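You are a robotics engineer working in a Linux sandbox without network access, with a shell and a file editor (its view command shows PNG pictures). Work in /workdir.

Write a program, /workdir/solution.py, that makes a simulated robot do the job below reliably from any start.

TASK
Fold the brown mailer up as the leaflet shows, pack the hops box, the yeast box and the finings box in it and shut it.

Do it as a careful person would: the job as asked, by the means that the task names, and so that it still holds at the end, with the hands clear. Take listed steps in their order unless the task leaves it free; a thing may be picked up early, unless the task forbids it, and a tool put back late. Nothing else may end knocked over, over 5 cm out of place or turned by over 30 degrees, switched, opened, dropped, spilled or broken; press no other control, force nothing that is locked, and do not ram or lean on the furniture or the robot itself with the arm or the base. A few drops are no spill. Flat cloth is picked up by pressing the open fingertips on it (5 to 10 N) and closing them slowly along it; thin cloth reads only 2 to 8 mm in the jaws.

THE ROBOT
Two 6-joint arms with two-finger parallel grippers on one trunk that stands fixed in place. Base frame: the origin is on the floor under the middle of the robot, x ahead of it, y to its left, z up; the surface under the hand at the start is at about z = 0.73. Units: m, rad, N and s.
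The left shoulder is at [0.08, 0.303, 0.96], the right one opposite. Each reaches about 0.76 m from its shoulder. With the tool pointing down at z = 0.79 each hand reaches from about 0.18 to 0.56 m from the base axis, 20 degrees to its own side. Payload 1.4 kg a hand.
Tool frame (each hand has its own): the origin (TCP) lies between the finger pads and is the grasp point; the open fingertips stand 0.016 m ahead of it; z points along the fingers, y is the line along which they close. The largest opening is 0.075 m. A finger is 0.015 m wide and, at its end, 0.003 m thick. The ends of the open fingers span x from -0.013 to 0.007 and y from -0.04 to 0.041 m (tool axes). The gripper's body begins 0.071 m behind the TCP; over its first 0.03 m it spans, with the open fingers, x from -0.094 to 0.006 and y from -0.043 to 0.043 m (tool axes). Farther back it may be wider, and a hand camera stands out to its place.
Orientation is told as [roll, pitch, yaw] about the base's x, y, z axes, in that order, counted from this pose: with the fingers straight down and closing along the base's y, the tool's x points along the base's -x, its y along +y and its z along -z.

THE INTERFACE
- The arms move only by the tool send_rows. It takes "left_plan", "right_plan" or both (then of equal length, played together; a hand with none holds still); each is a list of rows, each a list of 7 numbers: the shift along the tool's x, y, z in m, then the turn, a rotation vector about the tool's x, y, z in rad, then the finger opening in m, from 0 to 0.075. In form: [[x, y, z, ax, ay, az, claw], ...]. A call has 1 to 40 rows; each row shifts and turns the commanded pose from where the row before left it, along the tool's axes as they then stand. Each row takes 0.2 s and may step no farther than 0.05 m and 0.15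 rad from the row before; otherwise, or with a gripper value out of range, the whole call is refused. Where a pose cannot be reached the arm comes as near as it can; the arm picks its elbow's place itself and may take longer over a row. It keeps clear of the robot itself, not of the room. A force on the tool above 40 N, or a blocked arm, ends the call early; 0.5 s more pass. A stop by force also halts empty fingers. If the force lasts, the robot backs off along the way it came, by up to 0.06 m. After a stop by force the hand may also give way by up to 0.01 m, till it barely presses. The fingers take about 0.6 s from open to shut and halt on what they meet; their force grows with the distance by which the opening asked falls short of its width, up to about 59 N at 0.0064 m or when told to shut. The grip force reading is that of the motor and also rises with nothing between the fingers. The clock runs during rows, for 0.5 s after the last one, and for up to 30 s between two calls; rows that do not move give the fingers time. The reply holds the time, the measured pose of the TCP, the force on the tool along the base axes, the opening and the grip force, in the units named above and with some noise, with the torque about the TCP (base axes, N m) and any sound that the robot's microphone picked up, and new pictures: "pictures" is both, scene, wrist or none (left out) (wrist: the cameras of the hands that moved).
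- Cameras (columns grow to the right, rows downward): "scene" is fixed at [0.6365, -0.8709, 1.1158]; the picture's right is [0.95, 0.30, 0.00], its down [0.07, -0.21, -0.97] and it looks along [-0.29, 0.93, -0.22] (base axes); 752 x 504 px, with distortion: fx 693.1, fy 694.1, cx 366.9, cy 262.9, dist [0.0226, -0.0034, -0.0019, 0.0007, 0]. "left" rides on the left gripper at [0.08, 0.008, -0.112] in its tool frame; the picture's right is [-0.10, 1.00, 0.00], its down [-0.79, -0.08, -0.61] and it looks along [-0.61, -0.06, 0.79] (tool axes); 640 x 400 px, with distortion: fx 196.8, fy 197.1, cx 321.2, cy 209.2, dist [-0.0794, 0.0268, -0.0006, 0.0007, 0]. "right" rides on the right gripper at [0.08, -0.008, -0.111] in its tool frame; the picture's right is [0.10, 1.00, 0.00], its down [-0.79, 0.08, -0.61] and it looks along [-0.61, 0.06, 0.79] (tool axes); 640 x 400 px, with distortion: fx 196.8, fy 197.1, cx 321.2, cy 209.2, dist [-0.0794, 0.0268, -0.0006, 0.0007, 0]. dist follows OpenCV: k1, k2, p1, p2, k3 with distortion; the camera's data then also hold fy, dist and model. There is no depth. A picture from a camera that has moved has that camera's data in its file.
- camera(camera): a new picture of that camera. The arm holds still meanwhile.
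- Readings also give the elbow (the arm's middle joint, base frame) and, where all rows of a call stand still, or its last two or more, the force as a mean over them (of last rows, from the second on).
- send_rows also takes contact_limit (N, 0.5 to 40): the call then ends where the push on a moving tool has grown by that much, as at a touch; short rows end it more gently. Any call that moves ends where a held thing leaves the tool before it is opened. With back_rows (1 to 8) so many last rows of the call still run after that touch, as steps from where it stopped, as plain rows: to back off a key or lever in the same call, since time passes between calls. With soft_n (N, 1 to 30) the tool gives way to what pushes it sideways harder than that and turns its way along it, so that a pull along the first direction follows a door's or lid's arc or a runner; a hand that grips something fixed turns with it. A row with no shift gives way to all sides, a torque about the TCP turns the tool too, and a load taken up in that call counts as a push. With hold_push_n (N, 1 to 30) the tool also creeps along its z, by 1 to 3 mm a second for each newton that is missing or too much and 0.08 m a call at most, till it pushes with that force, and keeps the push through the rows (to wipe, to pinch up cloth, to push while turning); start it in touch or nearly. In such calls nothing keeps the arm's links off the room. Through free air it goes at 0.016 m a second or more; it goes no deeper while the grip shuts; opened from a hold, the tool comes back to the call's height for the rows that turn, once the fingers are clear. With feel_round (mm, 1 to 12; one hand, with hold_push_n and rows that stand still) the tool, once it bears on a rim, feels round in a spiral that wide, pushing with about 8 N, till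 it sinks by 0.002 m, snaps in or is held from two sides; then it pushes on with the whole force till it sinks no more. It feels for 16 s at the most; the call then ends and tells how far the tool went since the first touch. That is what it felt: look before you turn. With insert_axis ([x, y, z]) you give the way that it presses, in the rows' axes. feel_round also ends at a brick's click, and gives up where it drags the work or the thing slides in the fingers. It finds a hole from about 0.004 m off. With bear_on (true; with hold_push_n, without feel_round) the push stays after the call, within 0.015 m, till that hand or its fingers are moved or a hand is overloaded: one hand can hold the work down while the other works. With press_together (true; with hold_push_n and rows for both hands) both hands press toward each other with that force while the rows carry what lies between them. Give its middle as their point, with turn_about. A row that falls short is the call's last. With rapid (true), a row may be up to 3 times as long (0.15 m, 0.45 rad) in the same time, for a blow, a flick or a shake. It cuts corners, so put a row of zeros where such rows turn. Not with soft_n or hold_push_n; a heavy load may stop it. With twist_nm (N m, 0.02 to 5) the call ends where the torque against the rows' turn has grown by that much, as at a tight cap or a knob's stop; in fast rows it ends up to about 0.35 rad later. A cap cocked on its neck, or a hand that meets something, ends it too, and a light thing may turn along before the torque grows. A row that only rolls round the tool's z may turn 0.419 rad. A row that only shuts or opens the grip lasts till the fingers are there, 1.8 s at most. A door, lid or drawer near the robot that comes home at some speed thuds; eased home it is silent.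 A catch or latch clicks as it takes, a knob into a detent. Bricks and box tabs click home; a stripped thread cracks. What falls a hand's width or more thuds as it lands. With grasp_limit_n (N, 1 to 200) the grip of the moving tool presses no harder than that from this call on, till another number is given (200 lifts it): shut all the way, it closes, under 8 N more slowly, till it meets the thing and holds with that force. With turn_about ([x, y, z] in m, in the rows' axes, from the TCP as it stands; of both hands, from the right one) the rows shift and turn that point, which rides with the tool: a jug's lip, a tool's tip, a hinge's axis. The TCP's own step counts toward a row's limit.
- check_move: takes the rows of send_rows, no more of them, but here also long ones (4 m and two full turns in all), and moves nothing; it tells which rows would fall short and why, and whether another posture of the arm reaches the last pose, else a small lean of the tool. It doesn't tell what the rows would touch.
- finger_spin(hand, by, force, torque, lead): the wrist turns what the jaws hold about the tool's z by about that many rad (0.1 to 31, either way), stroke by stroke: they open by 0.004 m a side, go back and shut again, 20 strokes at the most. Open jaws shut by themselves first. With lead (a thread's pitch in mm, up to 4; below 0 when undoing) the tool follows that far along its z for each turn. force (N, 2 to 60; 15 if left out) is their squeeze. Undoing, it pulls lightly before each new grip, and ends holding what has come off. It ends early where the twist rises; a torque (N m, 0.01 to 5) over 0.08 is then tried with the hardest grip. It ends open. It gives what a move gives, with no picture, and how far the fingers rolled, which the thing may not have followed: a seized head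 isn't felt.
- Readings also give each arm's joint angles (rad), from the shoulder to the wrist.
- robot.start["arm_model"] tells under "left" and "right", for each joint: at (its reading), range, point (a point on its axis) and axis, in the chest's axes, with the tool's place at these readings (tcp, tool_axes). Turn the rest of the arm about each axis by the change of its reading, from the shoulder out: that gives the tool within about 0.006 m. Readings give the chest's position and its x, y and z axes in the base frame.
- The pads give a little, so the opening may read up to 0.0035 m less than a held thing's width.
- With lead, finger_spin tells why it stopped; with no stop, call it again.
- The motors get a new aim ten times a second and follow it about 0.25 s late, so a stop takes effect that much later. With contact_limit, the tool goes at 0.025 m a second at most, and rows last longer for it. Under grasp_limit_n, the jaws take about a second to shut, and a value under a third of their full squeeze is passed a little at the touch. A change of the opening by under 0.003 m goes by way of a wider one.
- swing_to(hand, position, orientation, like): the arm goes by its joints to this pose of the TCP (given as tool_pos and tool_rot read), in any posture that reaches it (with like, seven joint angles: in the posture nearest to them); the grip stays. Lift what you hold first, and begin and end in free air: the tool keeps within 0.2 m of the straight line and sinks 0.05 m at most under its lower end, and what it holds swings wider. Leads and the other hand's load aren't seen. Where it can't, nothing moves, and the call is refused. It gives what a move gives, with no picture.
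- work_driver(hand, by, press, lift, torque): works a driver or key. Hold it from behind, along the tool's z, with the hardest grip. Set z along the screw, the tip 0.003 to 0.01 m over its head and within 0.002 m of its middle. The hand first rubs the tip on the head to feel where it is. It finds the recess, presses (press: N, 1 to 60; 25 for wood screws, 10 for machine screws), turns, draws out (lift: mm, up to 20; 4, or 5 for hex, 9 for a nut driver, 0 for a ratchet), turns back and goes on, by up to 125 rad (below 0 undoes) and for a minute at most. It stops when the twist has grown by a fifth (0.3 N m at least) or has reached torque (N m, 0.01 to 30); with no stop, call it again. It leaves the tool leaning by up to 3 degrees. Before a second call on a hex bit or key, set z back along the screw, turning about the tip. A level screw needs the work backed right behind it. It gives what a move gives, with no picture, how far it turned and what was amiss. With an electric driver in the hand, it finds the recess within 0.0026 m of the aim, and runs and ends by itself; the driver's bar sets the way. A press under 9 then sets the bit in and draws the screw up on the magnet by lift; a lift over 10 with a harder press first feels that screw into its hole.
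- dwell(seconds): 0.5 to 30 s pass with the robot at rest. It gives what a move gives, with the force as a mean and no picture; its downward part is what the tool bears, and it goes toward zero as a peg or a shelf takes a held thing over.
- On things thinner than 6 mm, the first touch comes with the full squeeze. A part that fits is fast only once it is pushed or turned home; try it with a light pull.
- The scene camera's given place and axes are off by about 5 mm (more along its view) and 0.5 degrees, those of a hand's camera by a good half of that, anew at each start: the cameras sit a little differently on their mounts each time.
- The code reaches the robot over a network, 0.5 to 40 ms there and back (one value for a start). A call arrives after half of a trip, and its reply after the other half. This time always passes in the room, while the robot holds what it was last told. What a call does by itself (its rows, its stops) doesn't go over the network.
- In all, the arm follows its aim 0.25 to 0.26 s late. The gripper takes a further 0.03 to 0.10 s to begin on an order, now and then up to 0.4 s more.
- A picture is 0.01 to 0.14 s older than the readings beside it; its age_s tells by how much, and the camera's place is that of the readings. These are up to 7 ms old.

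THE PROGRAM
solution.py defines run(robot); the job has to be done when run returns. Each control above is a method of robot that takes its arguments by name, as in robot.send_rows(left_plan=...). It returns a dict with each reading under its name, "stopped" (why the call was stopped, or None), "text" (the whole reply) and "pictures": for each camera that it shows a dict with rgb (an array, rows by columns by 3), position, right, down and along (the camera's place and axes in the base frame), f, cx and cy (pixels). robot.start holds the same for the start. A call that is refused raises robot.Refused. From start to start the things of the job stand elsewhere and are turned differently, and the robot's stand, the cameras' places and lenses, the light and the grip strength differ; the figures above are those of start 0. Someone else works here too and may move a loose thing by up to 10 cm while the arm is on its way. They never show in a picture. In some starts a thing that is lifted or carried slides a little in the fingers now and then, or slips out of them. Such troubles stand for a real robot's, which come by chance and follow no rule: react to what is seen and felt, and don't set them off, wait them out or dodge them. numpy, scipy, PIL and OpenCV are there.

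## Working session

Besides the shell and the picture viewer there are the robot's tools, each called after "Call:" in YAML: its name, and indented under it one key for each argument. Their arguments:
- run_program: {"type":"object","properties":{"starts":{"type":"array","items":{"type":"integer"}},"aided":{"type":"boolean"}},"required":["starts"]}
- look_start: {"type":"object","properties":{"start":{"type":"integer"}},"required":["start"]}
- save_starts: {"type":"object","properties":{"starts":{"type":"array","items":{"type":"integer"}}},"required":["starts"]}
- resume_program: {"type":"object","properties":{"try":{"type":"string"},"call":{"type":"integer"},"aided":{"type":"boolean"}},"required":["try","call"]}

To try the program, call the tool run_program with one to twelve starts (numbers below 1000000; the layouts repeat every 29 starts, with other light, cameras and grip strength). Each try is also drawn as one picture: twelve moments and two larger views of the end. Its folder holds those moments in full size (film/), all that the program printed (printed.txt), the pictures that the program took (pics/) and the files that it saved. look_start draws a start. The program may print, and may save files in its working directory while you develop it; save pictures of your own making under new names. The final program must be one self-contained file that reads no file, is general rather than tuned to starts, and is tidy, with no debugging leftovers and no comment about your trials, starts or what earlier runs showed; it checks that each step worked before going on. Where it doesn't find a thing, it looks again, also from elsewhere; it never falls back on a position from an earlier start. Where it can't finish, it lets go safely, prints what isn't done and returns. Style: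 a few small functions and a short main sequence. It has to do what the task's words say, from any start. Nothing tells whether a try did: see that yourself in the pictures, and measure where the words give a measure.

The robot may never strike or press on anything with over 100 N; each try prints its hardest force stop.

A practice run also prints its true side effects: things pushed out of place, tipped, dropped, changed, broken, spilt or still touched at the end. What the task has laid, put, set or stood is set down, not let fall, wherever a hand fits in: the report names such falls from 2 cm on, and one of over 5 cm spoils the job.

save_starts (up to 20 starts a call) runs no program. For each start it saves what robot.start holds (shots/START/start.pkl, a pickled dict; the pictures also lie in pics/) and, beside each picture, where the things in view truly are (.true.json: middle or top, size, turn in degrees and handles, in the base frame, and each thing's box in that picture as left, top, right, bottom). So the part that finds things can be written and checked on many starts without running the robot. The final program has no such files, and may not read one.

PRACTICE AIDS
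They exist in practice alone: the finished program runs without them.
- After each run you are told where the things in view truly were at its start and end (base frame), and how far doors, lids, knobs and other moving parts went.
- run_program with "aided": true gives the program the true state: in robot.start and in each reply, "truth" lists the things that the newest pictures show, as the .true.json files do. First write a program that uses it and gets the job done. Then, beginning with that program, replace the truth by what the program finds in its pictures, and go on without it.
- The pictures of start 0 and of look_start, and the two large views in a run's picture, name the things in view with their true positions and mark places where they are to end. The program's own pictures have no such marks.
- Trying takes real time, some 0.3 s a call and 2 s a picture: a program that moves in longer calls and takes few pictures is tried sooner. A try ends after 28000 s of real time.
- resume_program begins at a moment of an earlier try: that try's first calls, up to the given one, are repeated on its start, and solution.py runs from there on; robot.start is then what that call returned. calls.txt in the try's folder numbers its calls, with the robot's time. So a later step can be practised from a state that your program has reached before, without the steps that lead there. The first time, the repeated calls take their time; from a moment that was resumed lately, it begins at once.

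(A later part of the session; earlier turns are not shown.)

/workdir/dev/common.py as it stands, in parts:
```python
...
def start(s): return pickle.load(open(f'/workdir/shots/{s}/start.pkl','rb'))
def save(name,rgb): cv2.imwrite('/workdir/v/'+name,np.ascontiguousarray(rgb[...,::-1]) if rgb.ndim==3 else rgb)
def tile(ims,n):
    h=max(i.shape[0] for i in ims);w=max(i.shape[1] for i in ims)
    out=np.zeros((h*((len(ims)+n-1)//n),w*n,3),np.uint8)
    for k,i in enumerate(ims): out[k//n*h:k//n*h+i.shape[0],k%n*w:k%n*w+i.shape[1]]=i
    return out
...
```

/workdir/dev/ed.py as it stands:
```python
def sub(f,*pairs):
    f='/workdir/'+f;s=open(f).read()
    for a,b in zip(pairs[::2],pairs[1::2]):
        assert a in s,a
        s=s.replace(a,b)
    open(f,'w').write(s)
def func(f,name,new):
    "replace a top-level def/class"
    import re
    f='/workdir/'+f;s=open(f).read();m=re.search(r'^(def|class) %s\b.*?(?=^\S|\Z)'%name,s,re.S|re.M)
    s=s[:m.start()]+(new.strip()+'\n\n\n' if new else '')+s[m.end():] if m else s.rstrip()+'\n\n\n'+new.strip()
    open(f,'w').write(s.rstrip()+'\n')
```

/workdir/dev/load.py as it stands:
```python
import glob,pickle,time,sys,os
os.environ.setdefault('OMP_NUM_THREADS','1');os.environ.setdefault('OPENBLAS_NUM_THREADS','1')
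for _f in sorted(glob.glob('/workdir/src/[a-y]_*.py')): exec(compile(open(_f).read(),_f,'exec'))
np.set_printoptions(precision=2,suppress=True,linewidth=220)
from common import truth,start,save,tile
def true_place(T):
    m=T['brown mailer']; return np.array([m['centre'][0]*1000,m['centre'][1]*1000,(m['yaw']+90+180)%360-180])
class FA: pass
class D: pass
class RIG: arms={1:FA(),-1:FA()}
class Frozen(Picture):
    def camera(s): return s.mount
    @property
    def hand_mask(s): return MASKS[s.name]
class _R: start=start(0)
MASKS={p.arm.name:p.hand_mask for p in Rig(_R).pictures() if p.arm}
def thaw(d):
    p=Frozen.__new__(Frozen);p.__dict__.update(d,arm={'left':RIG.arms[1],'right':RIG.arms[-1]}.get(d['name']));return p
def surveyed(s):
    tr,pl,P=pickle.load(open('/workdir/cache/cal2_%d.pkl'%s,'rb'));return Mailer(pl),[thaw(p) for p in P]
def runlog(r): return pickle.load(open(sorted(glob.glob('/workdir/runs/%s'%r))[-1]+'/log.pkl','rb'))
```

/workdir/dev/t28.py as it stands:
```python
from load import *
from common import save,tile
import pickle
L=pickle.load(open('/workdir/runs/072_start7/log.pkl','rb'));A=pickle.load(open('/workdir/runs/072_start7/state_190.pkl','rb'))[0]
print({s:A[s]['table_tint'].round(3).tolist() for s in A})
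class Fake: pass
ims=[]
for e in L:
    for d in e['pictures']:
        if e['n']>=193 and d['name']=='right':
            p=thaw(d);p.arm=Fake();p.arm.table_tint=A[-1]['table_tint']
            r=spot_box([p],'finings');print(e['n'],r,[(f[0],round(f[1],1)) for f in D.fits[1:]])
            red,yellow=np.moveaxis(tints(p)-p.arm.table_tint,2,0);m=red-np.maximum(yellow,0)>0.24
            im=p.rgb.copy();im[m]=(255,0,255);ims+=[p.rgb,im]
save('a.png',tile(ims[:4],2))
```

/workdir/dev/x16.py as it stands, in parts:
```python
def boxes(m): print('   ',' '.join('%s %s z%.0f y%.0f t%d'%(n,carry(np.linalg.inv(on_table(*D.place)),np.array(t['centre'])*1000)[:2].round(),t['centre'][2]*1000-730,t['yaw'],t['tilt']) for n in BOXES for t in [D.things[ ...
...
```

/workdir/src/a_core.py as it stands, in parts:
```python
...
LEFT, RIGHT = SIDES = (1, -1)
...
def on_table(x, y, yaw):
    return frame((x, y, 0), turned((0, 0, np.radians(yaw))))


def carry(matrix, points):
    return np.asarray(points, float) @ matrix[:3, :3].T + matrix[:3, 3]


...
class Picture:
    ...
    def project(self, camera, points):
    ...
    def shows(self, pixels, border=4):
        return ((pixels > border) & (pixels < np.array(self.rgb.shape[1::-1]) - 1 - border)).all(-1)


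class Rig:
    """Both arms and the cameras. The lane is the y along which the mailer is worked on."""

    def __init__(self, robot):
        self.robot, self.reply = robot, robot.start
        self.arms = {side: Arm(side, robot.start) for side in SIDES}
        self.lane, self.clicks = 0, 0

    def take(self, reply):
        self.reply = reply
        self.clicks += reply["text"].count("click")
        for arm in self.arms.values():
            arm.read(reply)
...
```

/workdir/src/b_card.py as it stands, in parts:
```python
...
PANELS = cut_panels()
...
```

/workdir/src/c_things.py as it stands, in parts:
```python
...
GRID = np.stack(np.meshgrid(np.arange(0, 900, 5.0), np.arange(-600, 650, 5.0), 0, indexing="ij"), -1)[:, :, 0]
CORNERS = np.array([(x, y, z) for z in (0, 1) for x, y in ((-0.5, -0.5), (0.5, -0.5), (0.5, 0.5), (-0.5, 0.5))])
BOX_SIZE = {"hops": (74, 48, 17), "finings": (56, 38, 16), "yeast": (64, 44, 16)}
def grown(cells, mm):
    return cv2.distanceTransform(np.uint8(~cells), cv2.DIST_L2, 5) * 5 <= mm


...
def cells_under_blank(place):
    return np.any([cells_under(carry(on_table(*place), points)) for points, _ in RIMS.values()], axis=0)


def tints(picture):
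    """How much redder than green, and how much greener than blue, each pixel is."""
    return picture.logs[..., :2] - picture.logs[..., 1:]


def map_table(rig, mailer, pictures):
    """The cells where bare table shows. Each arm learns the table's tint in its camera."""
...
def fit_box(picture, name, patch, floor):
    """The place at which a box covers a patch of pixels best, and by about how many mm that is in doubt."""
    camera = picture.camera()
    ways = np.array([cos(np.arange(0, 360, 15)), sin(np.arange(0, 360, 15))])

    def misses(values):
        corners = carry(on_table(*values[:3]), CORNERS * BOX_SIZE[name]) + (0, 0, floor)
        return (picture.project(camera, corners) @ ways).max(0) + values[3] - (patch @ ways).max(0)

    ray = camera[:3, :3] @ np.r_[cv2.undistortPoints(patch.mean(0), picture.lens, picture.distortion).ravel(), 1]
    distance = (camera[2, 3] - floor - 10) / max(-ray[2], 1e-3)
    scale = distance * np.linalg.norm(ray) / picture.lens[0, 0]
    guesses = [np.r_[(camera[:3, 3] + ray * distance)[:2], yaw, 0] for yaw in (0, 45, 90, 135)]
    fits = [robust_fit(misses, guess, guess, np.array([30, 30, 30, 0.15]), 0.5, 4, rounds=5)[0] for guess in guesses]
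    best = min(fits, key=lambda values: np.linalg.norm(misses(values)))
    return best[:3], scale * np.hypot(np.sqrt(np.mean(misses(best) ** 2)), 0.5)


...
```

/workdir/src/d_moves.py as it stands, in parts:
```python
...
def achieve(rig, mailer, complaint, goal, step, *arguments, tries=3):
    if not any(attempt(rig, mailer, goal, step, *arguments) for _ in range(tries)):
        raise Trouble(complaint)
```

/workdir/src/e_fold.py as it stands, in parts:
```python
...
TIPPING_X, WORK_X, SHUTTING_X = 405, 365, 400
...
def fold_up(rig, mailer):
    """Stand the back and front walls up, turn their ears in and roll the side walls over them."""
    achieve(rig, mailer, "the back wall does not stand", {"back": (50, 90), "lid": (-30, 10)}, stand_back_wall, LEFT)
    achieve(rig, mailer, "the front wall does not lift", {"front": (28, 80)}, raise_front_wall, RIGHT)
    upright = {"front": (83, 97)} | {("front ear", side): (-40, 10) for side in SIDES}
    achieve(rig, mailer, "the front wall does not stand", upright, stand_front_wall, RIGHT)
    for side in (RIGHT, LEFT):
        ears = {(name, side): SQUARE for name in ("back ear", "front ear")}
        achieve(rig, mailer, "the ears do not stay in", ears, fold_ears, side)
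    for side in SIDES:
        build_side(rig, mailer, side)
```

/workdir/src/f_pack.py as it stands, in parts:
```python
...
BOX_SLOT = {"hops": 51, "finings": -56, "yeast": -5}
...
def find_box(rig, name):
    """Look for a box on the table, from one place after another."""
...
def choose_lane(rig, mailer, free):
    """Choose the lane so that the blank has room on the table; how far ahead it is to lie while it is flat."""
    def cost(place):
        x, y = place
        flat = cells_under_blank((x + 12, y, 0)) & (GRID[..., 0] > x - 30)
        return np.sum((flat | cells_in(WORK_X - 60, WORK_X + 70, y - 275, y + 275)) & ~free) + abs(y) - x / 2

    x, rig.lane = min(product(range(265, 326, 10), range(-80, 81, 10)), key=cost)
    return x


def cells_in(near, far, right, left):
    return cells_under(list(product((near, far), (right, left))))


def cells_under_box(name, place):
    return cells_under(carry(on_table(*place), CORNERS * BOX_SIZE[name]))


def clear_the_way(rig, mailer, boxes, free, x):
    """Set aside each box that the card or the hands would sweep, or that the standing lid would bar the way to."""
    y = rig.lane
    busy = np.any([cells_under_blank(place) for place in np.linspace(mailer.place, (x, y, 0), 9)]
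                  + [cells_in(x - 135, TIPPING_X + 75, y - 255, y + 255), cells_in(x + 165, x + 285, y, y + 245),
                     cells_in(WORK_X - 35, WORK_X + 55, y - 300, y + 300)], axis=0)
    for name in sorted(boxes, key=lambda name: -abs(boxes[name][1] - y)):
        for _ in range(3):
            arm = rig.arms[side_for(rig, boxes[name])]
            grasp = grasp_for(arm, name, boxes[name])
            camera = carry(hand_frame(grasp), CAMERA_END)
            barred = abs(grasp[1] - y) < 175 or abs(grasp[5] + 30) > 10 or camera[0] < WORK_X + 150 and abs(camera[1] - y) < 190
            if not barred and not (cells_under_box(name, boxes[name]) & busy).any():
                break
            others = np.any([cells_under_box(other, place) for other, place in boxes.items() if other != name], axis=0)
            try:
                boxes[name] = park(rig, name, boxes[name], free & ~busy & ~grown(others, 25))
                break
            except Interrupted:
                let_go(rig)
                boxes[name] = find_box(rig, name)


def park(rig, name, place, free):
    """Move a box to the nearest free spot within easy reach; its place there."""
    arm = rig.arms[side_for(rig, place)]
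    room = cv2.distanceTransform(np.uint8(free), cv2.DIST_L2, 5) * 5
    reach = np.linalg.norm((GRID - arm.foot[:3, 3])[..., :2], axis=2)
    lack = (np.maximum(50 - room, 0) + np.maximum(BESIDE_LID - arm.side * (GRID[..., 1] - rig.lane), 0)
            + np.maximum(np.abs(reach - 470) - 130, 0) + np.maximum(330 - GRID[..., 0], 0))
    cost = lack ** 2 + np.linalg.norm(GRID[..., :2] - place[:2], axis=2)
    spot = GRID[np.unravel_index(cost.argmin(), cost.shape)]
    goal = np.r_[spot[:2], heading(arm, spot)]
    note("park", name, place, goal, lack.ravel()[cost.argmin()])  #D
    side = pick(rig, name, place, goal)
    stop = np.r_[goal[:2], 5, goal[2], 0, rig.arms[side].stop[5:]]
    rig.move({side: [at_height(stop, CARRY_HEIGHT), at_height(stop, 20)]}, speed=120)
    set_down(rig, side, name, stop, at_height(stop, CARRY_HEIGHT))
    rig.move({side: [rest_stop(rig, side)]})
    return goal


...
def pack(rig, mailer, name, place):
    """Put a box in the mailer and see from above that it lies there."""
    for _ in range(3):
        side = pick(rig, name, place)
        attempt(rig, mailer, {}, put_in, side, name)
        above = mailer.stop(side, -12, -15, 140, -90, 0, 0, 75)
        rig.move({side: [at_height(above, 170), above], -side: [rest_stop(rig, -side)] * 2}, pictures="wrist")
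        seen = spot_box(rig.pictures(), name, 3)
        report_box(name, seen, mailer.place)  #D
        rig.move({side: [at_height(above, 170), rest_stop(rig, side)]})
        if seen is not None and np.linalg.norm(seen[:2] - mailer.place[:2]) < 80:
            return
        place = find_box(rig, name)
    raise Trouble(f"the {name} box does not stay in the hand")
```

View /workdir/v/a.png

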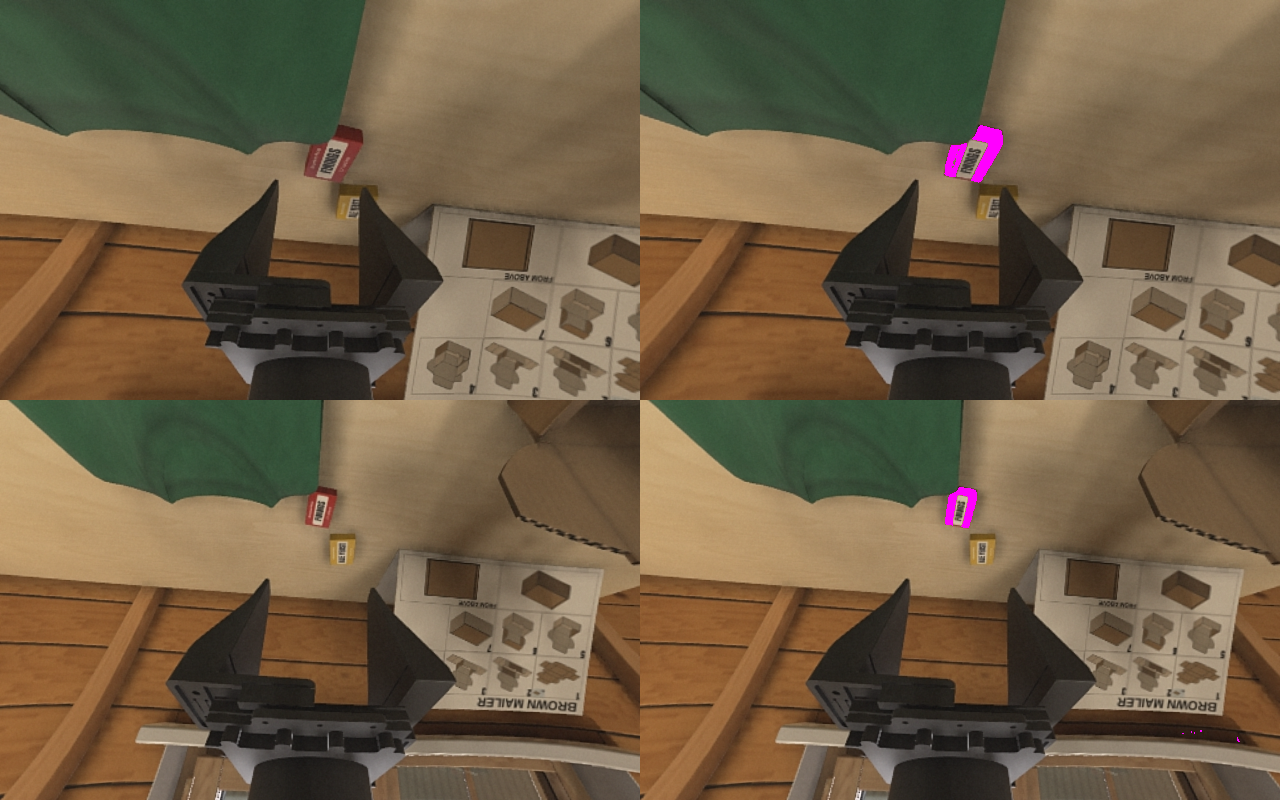

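```bash
cd /workdir/dev && grep -n "def robust_fit" -A18 ../src/b_card.py; cat > t29.py <<'E'
from load import *
import pickle
L=pickle.load(open('/workdir/runs/072_start7/log.pkl','rb'));A=pickle.load(open('/workdir/runs/072_start7/state_190.pkl','rb'))[0]
class Fake: pass
ims=[]
for e in L:
    for d in e['pictures']:
        if e['n']>=193 and d['name']=='right':
            p=thaw(d);p.arm=Fake();p.arm.table_tint=A[-1]['table_tint']
            red,yellow=np.moveaxis(tints(p)-p.arm.table_tint,2,0);m=red-np.maximum(yellow,0)>0.24
            c=p.project(p.camera(),carry(on_table(543,-261,-6),CORNERS*BOX_SIZE['finings']));o=np.int32(c.mean(0))-40
            im=p.rgb.copy();im[m]=(255,0,255)
            for a in (p.rgb,im):
                a=cv2.resize(cv2.getRectSubPix(a,(80,80),tuple(map(float,o+39.5))),None,fx=3,fy=3,interpolation=0)
                for q in c: cv2.circle(a,tuple(np.int32((q-o+.5)*3)),2,(0,255,255),-1)
                ims.append(a)
save('a.png',tile(ims,6))
E
python t29.py; ls t*.py; ls ../cache | head -60 | tr '\n' ' '
```

```text
175:def robust_fit(misses, values, usual, spread, noise, outlier=1, rounds=4):
176-    """Values that make the misses small, heeding outliers little, and their covariance."""
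177-    for _ in range(rounds):
178-        now = misses(values)
179-        slopes = np.array([(misses(values + step) - now) / step.sum() for step in np.diag(spread * 1e-3)]).T
180-        weights = 1 / (noise ** 2 + (now / outlier) ** 2)
181-        covariance = np.linalg.inv(slopes.T @ (slopes * weights[:, None]) + np.diag(spread ** -2.0))
182-        values = values - covariance @ (slopes.T @ (weights * now) + (values - usual) / spread ** 2)
183-    return values, covariance
184-
185-
186-def search(pictures, mailer, reach, swing, step=10):
187-    """Move the mailer to the place, within so many mm and degrees, where its outline best fits the pictures."""
188-    outlines = [Outline(picture, picture.camera(), mailer) for picture in pictures]
189-    steps = np.arange(-reach, reach + 1, step)
190-    shifts = np.stack(np.meshgrid(steps, steps, 0), -1).reshape(-1, 3)
191-    places, scores = [], []
192-    for turn in np.arange(-swing, swing + 0.1, step * 0.4):
193-        motion = on_table(*(mailer.place + (0, 0, turn))) @ np.linalg.inv(on_table(*mailer.place))
t1.py
t10.py
t11.py
t12.py
t13.py
t14.py
t15.py
t16.py
t17.py
t18.py
t19.py
t2.py
t20.py
t21.py
t22.py
t23.py
t24.py
t25.py
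t26.py
t28.py
t29.py
t3.py
t4.py
t5.py
t6.py
t7.py
t8.py
t9.py
tr.py
cal2_0.pkl cal2_1.pkl cal2_12.pkl cal2_14.pkl cal2_17.pkl cal2_2.pkl cal2_21.pkl cal2_3.pkl cal2_4.pkl cal2_5.pkl cal2_6.pkl cal2_7.pkl cal_122.pkl cal_151.pkl cal_35.pkl cal_6.pkl cal_64.pkl cal_93.pkl film.pkl guard.pkl state_6_101.pkl state_6_103.pkl state_6_106.pkl state_6_11.pkl state_6_125.pkl state_6_149.pkl state_6_15.pkl state_6_155.pkl state_6_16.pkl state_6_161.pkl state_6_19.pkl state_6_28.pkl state_6_29.pkl state_6_30.pkl state_6_36.pkl state_6_37.pkl state_6_38.pkl state_6_39.pkl state_6_40.pkl state_6_45.pkl state_6_50.pkl state_6_54.pkl state_6_55.pkl state_6_57.pkl state_6_63.pkl state_6_69.pkl state_6_75.pkl state_6_81.pkl state_6_84.pkl state_6_87.pkl state_6_96.pkl state_6_98.pkl state_6_99.pkl 
```

View /workdir/v/a.png

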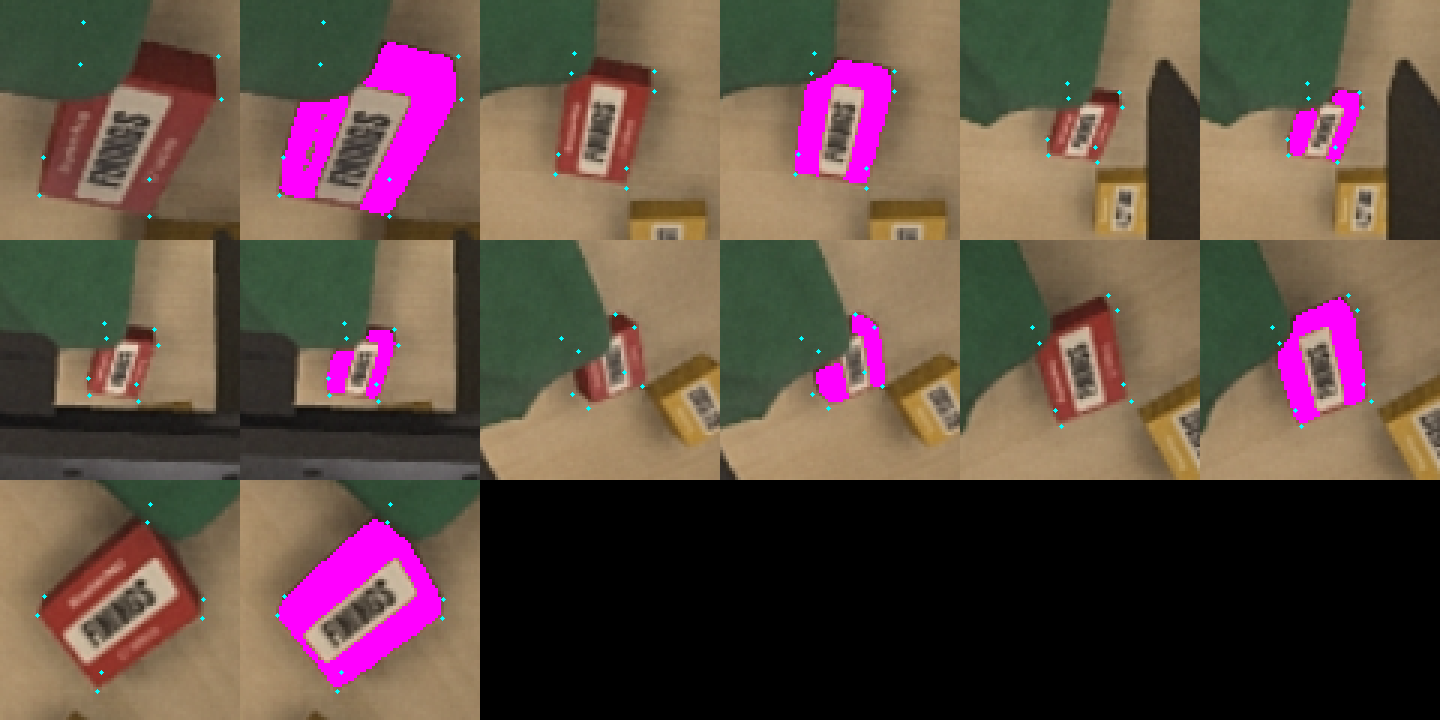

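```bash
cd /workdir/dev && cat > t30.py <<'E'
from load import *
import pickle
class Fake: pass
tot={}
for r in sys.argv[1:]:
    L=runlog(r);st=sorted(glob.glob('/workdir/runs/%s/state_*.pkl'%r))[0];S=pickle.load(open(st,'rb'));A,G=S[0],S[2]
    s=int(r.split('start')[1]);m,P=surveyed(s)
    E=[(15,L[14]['things'],[p for p in P])]+[(e['n'],e['things'],[thaw(d) for d in e['pictures'] if d['name']!='scene']) for e in L if e['n']>16]
    E=[e for e in E if e[2]];E=E[:8]+E[8:-12:3]+E[-12:]
    for n,T,Q in E:
        for p in Q:
            side=1 if p.name=='left' else -1;p.arm=Fake();p.arm.table_tint=A[side]['table_tint']
            for name in BOX_SIZE:
                t=T.get(name+' box')
                f=spot_box([p],name)
                if f is None or t is None: continue
                F=G@on_table(t['centre'][0]*1000,t['centre'][1]*1000,t['yaw']);e=f-np.r_[F[:2,3],np.degrees(np.arctan2(F[1,0],F[0,0]))];e[2]=(e[2]+90)%180-90
                d=min(x[1] for x in D.fits);bad=np.hypot(*e[:2])>11 or abs(e[2])>12
                tot[name,bad]=tot.get((name,bad),0)+1
                if bad: print(r,n,p.name,name,f.round(),e.round(),round(d,1))
print(tot)
E
(python t30.py 072_start7 072_start0 072_start5 > /tmp/a.txt &  python t30.py 072_start1 072_start4 067_start17 > /tmp/b.txt; wait); cat /tmp/a.txt /tmp/b.txt
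python - <<'E'
from ed import *
sub('src/c_things.py','''    best = min(fits, key=lambda values: np.linalg.norm(misses(values)))
    return best[:3], scale * np.hypot(np.sqrt(np.mean(misses(best) ** 2)), 0.5)
''','''    return min(fits, key=doubt)[:3], min(map(doubt, fits))
''','''    ray = camera[:3, :3] @ np.r_[cv2.und''','''    def doubt(values):
        shown, maybe_hidden = np.split(np.sort(misses(values)), [16])
        return scale * np.sqrt(np.mean(shown ** 2) + 0.04 * np.mean(maybe_hidden ** 2) + 0.25)

    ray = camera[:3, :3] @ np.r_[cv2.und''')
func('src/c_things.py','spot_box','''
def patches(mask):
    """The patches of a mask: each by itself, and also joined with those close by."""
    _, labels, stats, _ = cv2.connectedComponentsWithStats(cv2.morphologyEx(np.uint8(mask), cv2.MORPH_CLOSE, None))
    kept = (labels > 0) & (stats[labels, 4] > 40) & (stats[labels, 4] < 20000)
    groups = cv2.connectedComponents(cv2.dilate(np.uint8(kept), np.ones((21, 21))))[1] * kept
    single = [labels == label for label in np.unique(labels[kept])]
    joined = [groups == group for group in np.unique(groups[kept]) if np.ptp(labels[groups == group])]
    return [patch for patch in single + joined if patch.sum() > 90]


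def spot_box(pictures, name, floor=0):
    """The place (x, y, yaw) of a box, from the picture that shows it best; None if none shows it well."""
    fits = [(None, 2.4)]
    for picture in pictures:
        red, yellow = np.moveaxis(tints(picture) - picture.arm.table_tint, 2, 0)
        colours = {"hops": (red < -0.2) & (yellow > -0.12), "finings": red - np.maximum(yellow, 0) > 0.24,
                   "yeast": yellow - 1.2 * np.abs(red) > 0.14}
        for patch in patches(colours[name]):
            pixels, around = np.argwhere(patch)[:, ::-1], cv2.dilate(np.uint8(patch), np.ones((13, 13))) > patch
            if picture.shows(pixels, 1).all() and colours["hops"][around].mean() < 0.4:
                fits.append(fit_box(picture, name, pixels, floor))
    D.fits = fits  #D
    return min(fits, key=lambda fit: fit[1])[0]
''')
E
echo NEW; time (python t30.py 072_start7 072_start0 072_start5 > /tmp/a.txt &  python t30.py 072_start1 072_start4 067_start17 > /tmp/b.txt; wait); cat /tmp/a.txt /tmp/b.txt; python t28.py
```

```text
072_start7 23 left finings [ 537. -180.  121.] [  0.  -1. -13.] 2.5
072_start7 39 right finings [ 535. -273.  -11.] [ -2.  -4. -15.] 2.0
072_start5 15 right hops [529. 321.  74.] [ 9. 21.  2.] 2.5
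072_start5 15 left yeast [ 542. -122.  102.] [  5. -10.   1.] 2.1
072_start5 15 left finings [ 515. -271.  -31.] [  7. -10.  -3.] 2.3
072_start5 33 right hops [522. 314.   1.] [ 2. 17.  2.] 2.6
072_start5 188 left finings [363. -57. 167.] [  4. -11. -12.] 1.8
{('finings', np.False_): 63, ('yeast', np.False_): 80, ('hops', np.False_): 50, ('finings', np.True_): 4, ('hops', np.True_): 2, ('yeast', np.True_): 1}
072_start1 15 right hops [457. 370.   2.] [ 6. 21. -5.] 2.5
072_start1 15 left yeast [ 477. -281.   -4.] [  1. -12.  -3.] 2.7
072_start1 15 left yeast [ 480. -278.  -13.] [  4.  -8. -12.] 2.7
072_start1 221 left finings [355. -69.  -3.] [  5. -16.  -4.] 1.8
072_start1 224 left finings [350. -70.  -1.] [  0. -16.  -2.] 2.1
072_start1 234 left finings [356. -74.  -6.] [  6. -21.  -7.] 2.5
072_start4 15 left finings [ 654. -351.   83.] [  5. -10.  13.] 2.7
072_start4 166 right finings [ 665. -339.   70.] [16.  2.  0.] 0.5
072_start4 190 left finings [356. -67.  -5.] [ 11. -20.  -5.] 2.5
072_start4 191 left finings [350. -61. -13.] [  4. -14. -13.] 2.5
067_start17 15 right hops [662. 260.  29.] [9. 9. 3.] 2.1
067_start17 15 right hops [667. 264.  29.] [14. 13.  3.] 2.4
067_start17 15 right finings [ 703. -305.   94.] [  5.  -3. -13.] 2.5
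067_start17 182 left finings [355. -75.  -3.] [  4. -16.  -4.] 2.3
067_start17 182 left yeast [352. -18.  -4.] [  6. -12.  -5.] 2.5
{('finings', np.False_): 76, ('yeast', np.False_): 61, ('hops', np.False_): 62, ('hops', np.True_): 3, ('yeast', np.True_): 3, ('finings', np.True_): 9}
NEW
072_start7 23 left finings [ 537. -180.  121.] [  0.  -1. -13.] 1.8
072_start7 39 right finings [ 535. -273.  -11.] [ -2.  -4. -15.] 1.6
072_start0 15 right finings [615. 264.  13.] [ 4.  0. 50.] 2.4
072_start5 15 right hops [529. 321.  74.] [ 9. 21.  2.] 2.2
072_start5 15 left finings [ 506. -269.   26.] [-2. -8. 54.] 2.3
072_start5 15 left yeast [ 542. -122.  102.] [  5. -10.   1.] 1.6
072_start5 15 left finings [ 515. -271.  -31.] [  7. -10.  -3.] 1.9
072_start5 15 left finings [ 509. -266.  139.] [  2.  -4. -14.] 2.2
072_start5 33 right hops [522. 314.   1.] [ 2. 17.  2.] 2.0
072_start5 176 right hops [370.  69.  92.] [ 14.  13. -87.] 2.4
072_start5 187 left finings [366. -59.  -0.] [  7. -13.   0.] 2.0
072_start5 188 left finings [363. -57. -12.] [  4. -11. -11.] 1.5
072_start5 198 left finings [366. -68. 170.] [  7. -20. -11.] 1.6
072_start5 199 left finings [364. -65. 164.] [  5. -16. -16.] 1.9
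072_start5 199 left yeast [361.  -9.  -6.] [  4. -13.  -6.] 1.8
{('finings', np.False_): 82, ('yeast', np.False_): 88, ('hops', np.False_): 52, ('finings', np.True_): 10, ('hops', np.True_): 3, ('yeast', np.True_): 2}
072_start1 15 right hops [457. 370.   2.] [ 6. 21. -5.] 2.0
072_start1 15 left yeast [ 477. -281.   -4.] [  1. -12.  -3.] 1.9
072_start1 15 right finings [584. -94. -13.] [-4. -8. 27.] 2.3
072_start1 15 left yeast [ 480. -278.  -13.] [  4.  -8. -12.] 1.8
072_start1 221 left finings [355. -69.  -3.] [  5. -16.  -4.] 1.6
072_start1 224 left finings [350. -70.  -1.] [  0. -16.  -2.] 1.7
072_start1 234 left finings [355. -74. 172.] [  6. -20.  -9.] 1.7
072_start1 235 left finings [352. -71.  -6.] [  2. -18.  -7.] 2.3
072_start1 235 left yeast [351. -16.  -3.] [  1. -15.  -3.] 2.3
072_start4 15 left finings [ 654. -351.   83.] [  5. -10.  13.] 1.8
072_start4 15 left finings [ 652. -345.   48.] [  2.  -3. -22.] 2.2
072_start4 19 left yeast [ 538. -368.   11.] [ -3. -22. -19.] 1.8
072_start4 166 right finings [ 665. -339.   70.] [16.  2.  0.] 0.5
072_start4 177 left finings [353. -56.  80.] [  7. -13.  81.] 1.9
072_start4 190 right yeast [355.  30.  -2.] [10. 23.  0.] 2.4
072_start4 190 left finings [356. -67.  -5.] [ 11. -20.  -5.] 1.9
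072_start4 191 left finings [350. -61. 165.] [  4. -14. -15.] 1.8
072_start4 191 left yeast [350.  -3.  -8.] [  5. -10.  -6.] 2.1
067_start17 15 right hops [662. 260.  29.] [9. 9. 3.] 1.6
067_start17 15 left yeast [ 534. -302.   38.] [ 1. -3. 49.] 2.1
067_start17 15 right hops [667. 264.  29.] [14. 13.  3.] 2.1
067_start17 15 right finings [ 703. -305.   94.] [  5.  -3. -13.] 1.7
067_start17 41 left yeast [ 531. -300.   45.] [-2.  0. 56.] 2.4
067_start17 58 left yeast [ 532. -300.  154.] [ -1.  -1. -15.] 2.2
067_start17 182 right yeast [353.  10.   3.] [ 7. 16.  2.] 1.6
067_start17 182 left finings [355. -75.  -3.] [  4. -16.  -4.] 1.7
067_start17 182 left yeast [352. -18.  -4.] [  6. -12.  -5.] 1.7
067_start17 183 left finings [355. -74.  -6.] [  4. -15.  -7.] 2.3
067_start17 183 left yeast [350. -19.  -3.] [  3. -13.  -4.] 2.2
{('finings', np.False_): 80, ('yeast', np.False_): 68, ('hops', np.False_): 70, ('hops', np.True_): 3, ('yeast', np.True_): 12, ('finings', np.True_): 14}
{1: [0.12300000339746475, 0.2879999876022339], -1: [0.1589999943971634, 0.2669999897480011]}
193 [ 543.8595 -261.5375   -5.0118] [(array([ 544.1705, -248.3056,   33.0636]), np.float64(5.1)), (array([ 570.7319, -265.5485,   35.8764]), np.float64(9.7)), (array([ 543.8595, -261.5375,   -5.0118]), np.float64(1.8))]
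195 [ 543.191  -261.3256   -4.9683] [(array([ 543.191 , -261.3256,   -4.9683]), np.float64(1.7))]
196 [ 544.3376 -259.973    -5.9477] [(array([ 544.7994, -239.2684,    3.7868]), np.float64(4.9)), (array([ 554.4091, -279.0872,   18.6791]), np.float64(10.9)), (array([ 544.3376, -259.973 ,   -5.9477]), np.float64(1.9))]
197 [ 543.6874 -261.7466   -9.0148] [(array([ 544.6429, -241.5184,    4.5371]), np.float64(5.3)), (array([ 543.6874, -261.7466,   -9.0148]), np.float64(2.2))]
198 None [(array([ 545.3993, -241.8626,   20.5975]), np.float64(9.1)), (array([ 542.4365, -284.4003,   23.1475]), np.float64(16.0)), (array([  299.4316, -1422.8904,   124.3843]), np.float64(11.2)), (array([ 543.6404, -257.4506,   -6.3671]), np.float64(2.9))]
199 [ 541.9591 -262.6529   -6.0591] [(array([ 541.9591, -262.6529,   -6.0591]), np.float64(1.8)), (array([  557.3597, -1922.3298,  -182.6994]), np.float64(137.7))]
200 [ 543.9893 -260.9425   -7.0385] [(array([ 543.9893, -260.9425,   -7.0385]), np.float64(1.5))]
real	0m11.992s
user	0m21.123s
sys	0m0.620s
```

```bash
cd /workdir/dev && python - <<'E'
from load import *
ims=[]
for s in range(29):
    im=cv2.resize(np.asarray(start(s)['pictures']['scene']['rgb']),(250,168),interpolation=cv2.INTER_AREA);cv2.putText(im,str(s),(4,16),0,.6,(255,255,0),2);ims.append(im)
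save('a.png',tile(ims,6))
E
```

```text
(no output)
```

View /workdir/v/a.png

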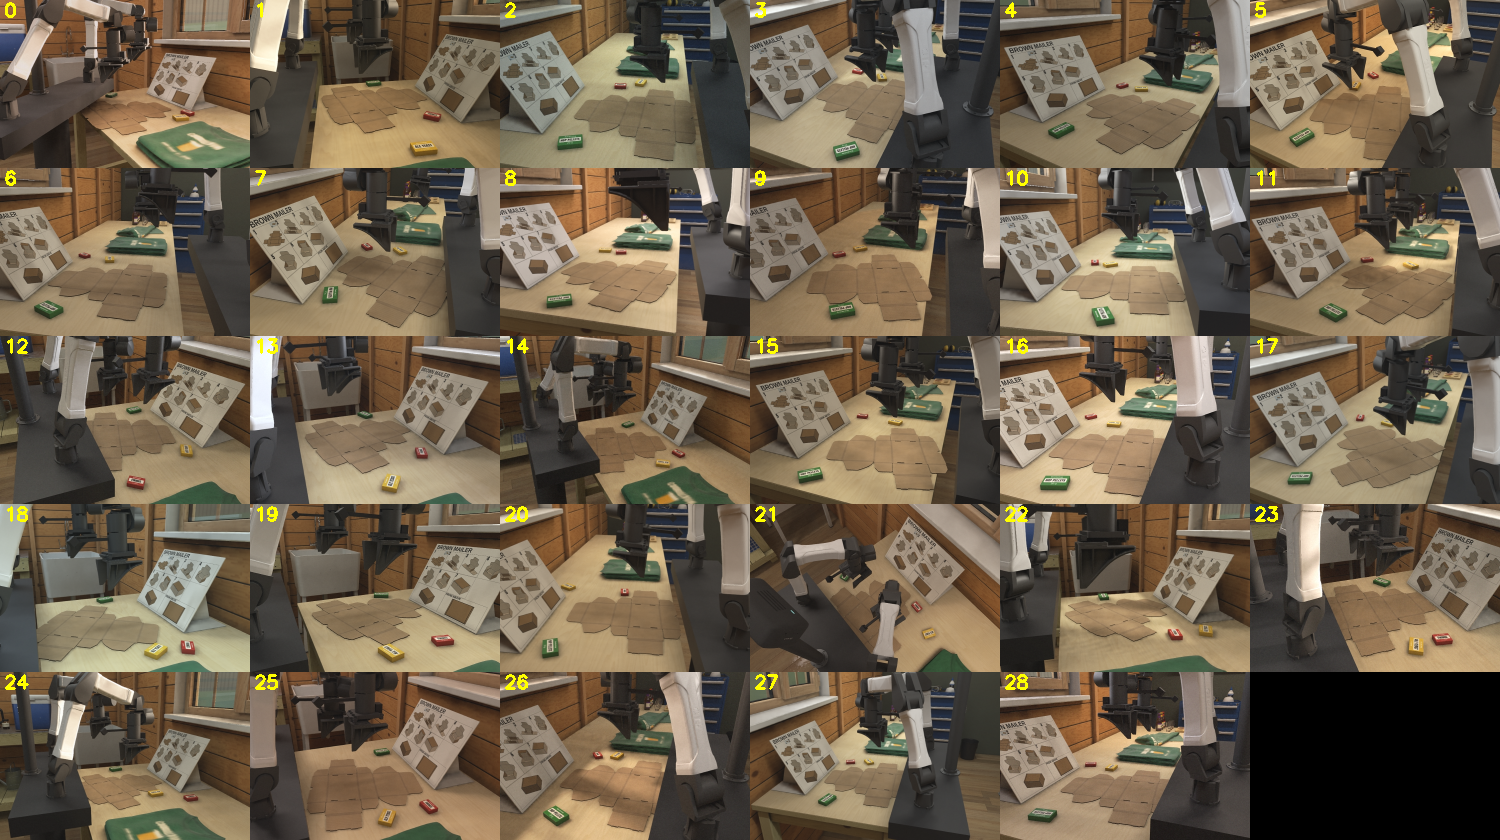

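```bash
cd /workdir/dev && cat > t31.py <<'E'
from load import *
ims=[]
for s in map(int,sys.argv[1:]):
    m,P=surveyed(s);bare=map_table(RIG,m,P);boxes={n:spot_box(P,n) for n in BOX_SLOT}
    free=bare|grown(np.any([cells_under_blank(m.place)]+[cells_under_box(*b) for b in boxes.items()],axis=0),15)
    x=choose_lane(RIG,m,free);print(s,x,RIG.lane)
    im=np.uint8(np.stack([free*120+bare*60]*3,-1));im=cv2.resize(im,None,fx=3,fy=3,interpolation=0)
    px=lambda p:np.int32((np.asarray(p)[...,1::-1]-GRID[0,0,1::-1])/5*3+1)
    for pl,c in (((x,RIG.lane,0),(255,0,0)),((WORK_X,RIG.lane,0),(0,0,255))):
        for n,pn in PANELS.items(): cv2.polylines(im,[px(carry(on_table(*pl),np.c_[pn[3],np.zeros(len(pn[3]))]))],True,c,1)
    ims.append(np.ascontiguousarray(im[::-1,::-1]))
save('a.png',tile(ims,2))
E
python t31.py 0 7
```

```text
Traceback (most recent call last):
  File "/workdir/dev/t31.py", line 5, in <module>
    free=bare|grown(np.any([cells_under_blank(m.place)]+[cells_under_box(*b) for b in boxes.items()],axis=0),15)
                                                         ~~~~~~~~~~~~~~~^^^^
  File "/workdir/src/f_pack.py", line 113, in cells_under_box
    return cells_under(carry(on_table(*place), CORNERS * BOX_SIZE[name]))
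                             ~~~~~~~~^^^^^^^^
TypeError: load.on_table() argument after * must be an iterable, not NoneType
```

View /workdir/v/a.png

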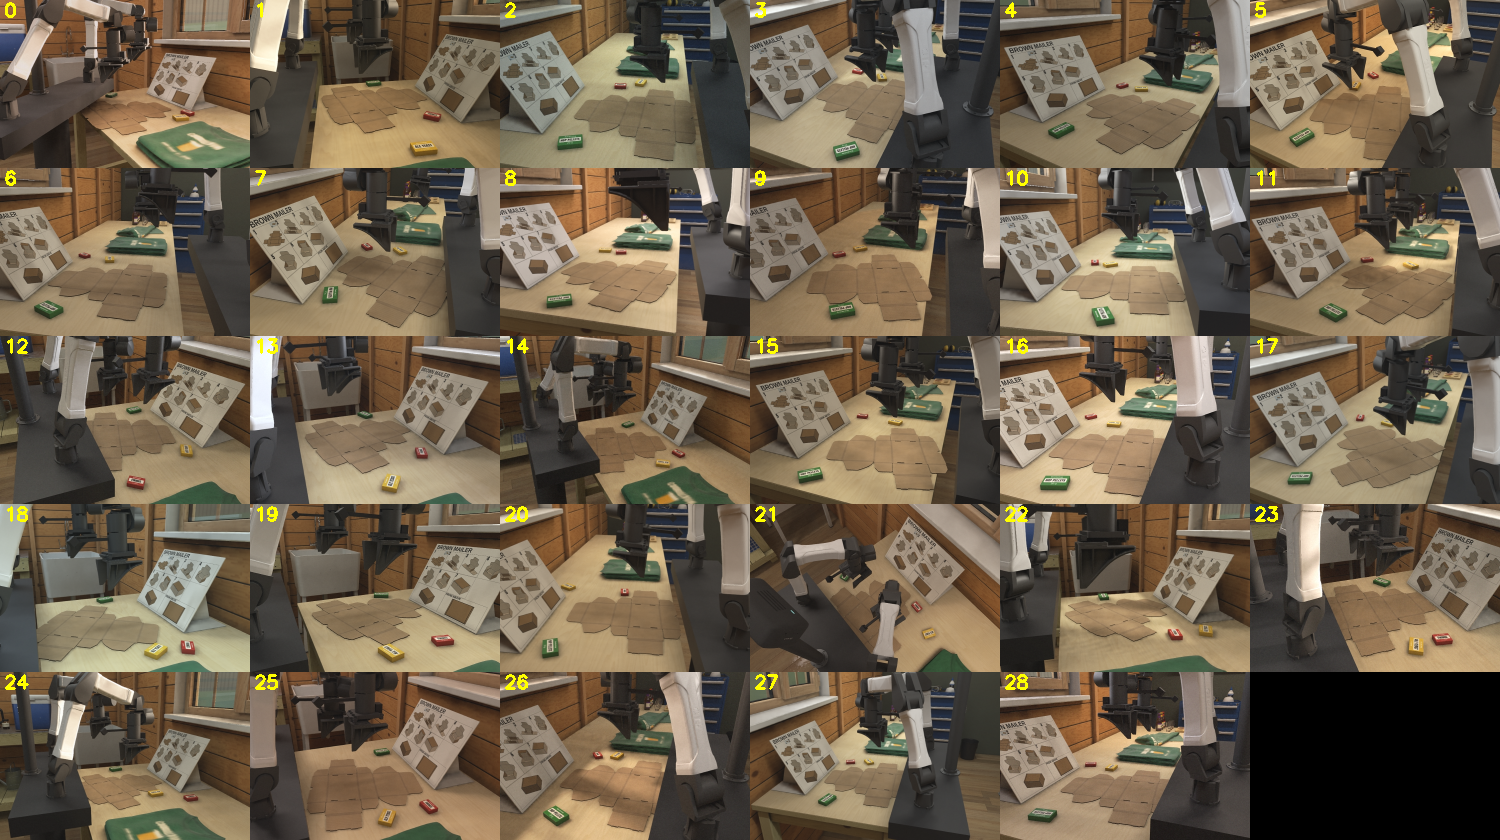

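```bash
cd /workdir/dev && sed -i 's/for b in boxes.items()\]/for b in boxes.items() if b[1] is not None]/' t31.py && python t31.py 0 7
```

```text
0 305 80
7 285 0
```

View /workdir/v/a.png

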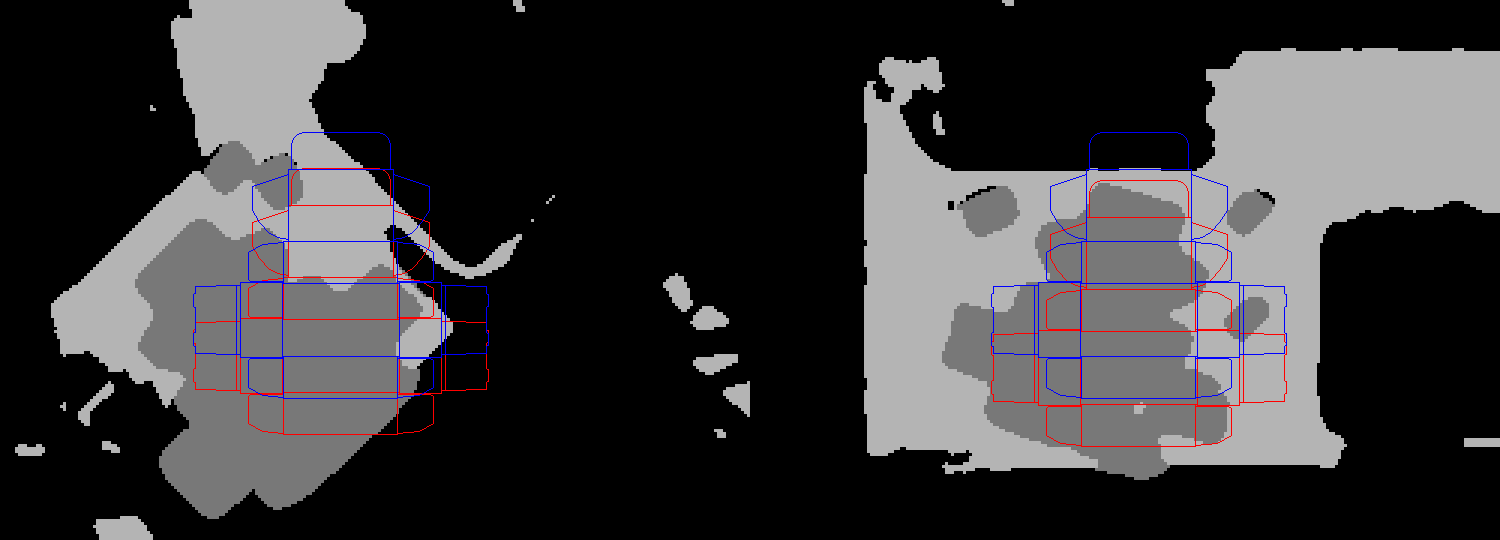

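```bash
cd /workdir/dev && python - <<'E'
from ed import *
sub('src/a_core.py','''    """Both arms and the cameras. The lane is the y along which the mailer is worked on."""
''','''    """Both arms and the cameras.

    The lane is the y along which the mailer is worked on; on its firm side the flat blank can be pressed down."""
''','self.lane, self.clicks = 0, 0','self.lane, self.firm_side, self.clicks = 0, RIGHT, 0')
sub('src/f_pack.py','''    x, rig.lane = min(product(range(265, 326, 10), range(-80, 81, 10)), key=cost)
''','''    def firmness(side):
        return min(0.7, free[cells_in(x - 25, x + 45, rig.lane + 180 * side, rig.lane + 210 * side)].mean())

    x, rig.lane = min(product(range(265, 326, 10), range(-80, 81, 10)), key=cost)
    rig.firm_side = max((RIGHT, LEFT), key=firmness)
''','cells_in(x + 165, x + 285, y, y + 245)','cells_in(x + 165, x + 285, y, y - 245 * rig.firm_side)',
'cost = lack ** 2 + np.linalg','cost = lack ** 2 + 2 * np.maximum(75 - room, 0) + np.linalg',
'''        if seen is not None and np.linalg.norm(seen[:2] - mailer.place[:2]) < 80:
            return
        place = find_box(rig, name)
''','''        place = find_box(rig, name) if seen is None else seen
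        if np.linalg.norm(place[:2] - mailer.place[:2]) < 85:
            return
''')
sub('src/e_fold.py','''{"back": (50, 90), "lid": (-30, 10)}, stand_back_wall, LEFT)''','''{"back": (62, 90), "lid": (-30, 10)}, stand_back_wall, -firm)''',
'raise_front_wall, RIGHT)','raise_front_wall, firm)','stand_front_wall, RIGHT)','stand_front_wall, firm)',
'''    achieve(rig, mailer, "the back wall does not stand"''','''    firm = rig.firm_side
    achieve(rig, mailer, "the back wall does not stand"''')
E
cd ..; for s in 1 4 5 6 7; do echo "== $s"; W=165 ./nt 072_start$s | grep -E "#|interr|over|stood|lane|dragged" | grep -v click; done
```

```text
== 1
16 lane 325 0
36 dragged l e[-1 0 1] w0 F9 g46 r e[12 9 0] w0 F11 g45 m [ -21 -101 -11] 
54 over r e[-3 0 -1] w66 F14 g0 m [-1 4 1] LI=-29 lw=-16
66 # stopped in row 10 (right hand): the held thing left the tool
114 stood r e[ 0 4 -1] w0 F3 g45 m [0 0 0] FR=89 BA=87 LI=-5 lfe=-16 rfe=-16
209 # stopped in row 5 (right hand): the held thing left the tool
== 4
16 lane 325 0
30 dragged l e[ 5 -4 0] w0 F9 g40 r e[-1 -9 0] w0 F13 g36 m [-55 72 12] 
48 over r e[-5 -1 -1] w66 F27 g0 m [-5 2 2] LI=-25 lw=-16
60 # stopped in row 10 (right hand): the held thing left the tool
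73 # right hand out of reach, row 10 (row 10: the arm would meet the robot's body; short by 0.005 m and 0.017 rad)
84 stood r e[3 4 1] w0 F4 g39 m [1 0 0] FR=93 BA=76 LI=10 lfe=-29 rfe=-29
124 stood l e[ 2 -3 0] w0 F3 g40 m [-3 2 0] FR=92 BA=82 LI=5 lo=28
167 # stopped in row 3 (right hand): the force on the tool passed its limit at 41 N 
== 5
16 lane 305 0
44 dragged l e[-4 8 0] w0 F9 g43 r e[3 4 0] w0 F7 g43 m [ -4 -28 -14] 
63 over r e[-3 -1 0] w65 F15 g0 m [-4 1 1] LI=-32 lw=-16
75 # stopped in row 11 (right hand): the held thing left the tool
98 stood r e[0 1 1] w0 F3 g44 m [1 0 0] FR=92 BA=94 LI=-14 lfe=-26 rfe=-26
137 stood l e[ 3 -3 -1] w0 F4 g40 m [-1 2 0] FR=90 BA=91 LI=-10 lo=27
== 6
16 lane 325 0
36 dragged l e[ 3 -1 0] w0 F8 g37 r e[ 7 -6 0] w0 F10 g35 m [-63 46 2] 
54 over r e[-5 -1 -1] w66 F20 g0 m [-7 0 1] LI=-31 lw=-16
76 # right hand out of reach, row 12 (row 12: the arm would meet the robot's body; short by 0.008 m and 0.0 rad)
84 stood r e[5 5 0] w0 F3 g39 m [1 1 0] FR=90 BA=89 LI=-6 lfe=-21 rfe=-21
124 stood l e[ 1 -3 -1] w0 F3 g38 m [0 0 0] FR=90 BA=91 LI=-8 lo=28
== 7
16 lane 285 0
20 # stopped in row 8 (left hand): the held thing left the tool
52 dragged l e[0 8 0] w0 F11 g39 r e[1 1 0] w0 F5 g39 m [ 31 -77 16] 
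70 over r e[-3 -2 -1] w66 F28 g0 m [-2 2 1] LI=-27 lw=-16
92 # right hand out of reach, row 11 (row 11: the arm would meet the robot's body; short by 0.017 m and 0.0 rad)
101 stood r e[4 3 0] w0 F3 g42 m [ 2 1 -1] FR=90 BA=79 LI=8 lfe=-19 rfe=-19
113 # stopped in row 6 (left hand): the force on the tool passed its limit at 40 N 
113 interrupted fold_ears
151 stood l e[ 1 -2 1] w0 F4 g38 m [-1 5 0] tilt 1 FR=90 BA=84 LI=4 lo=28
```

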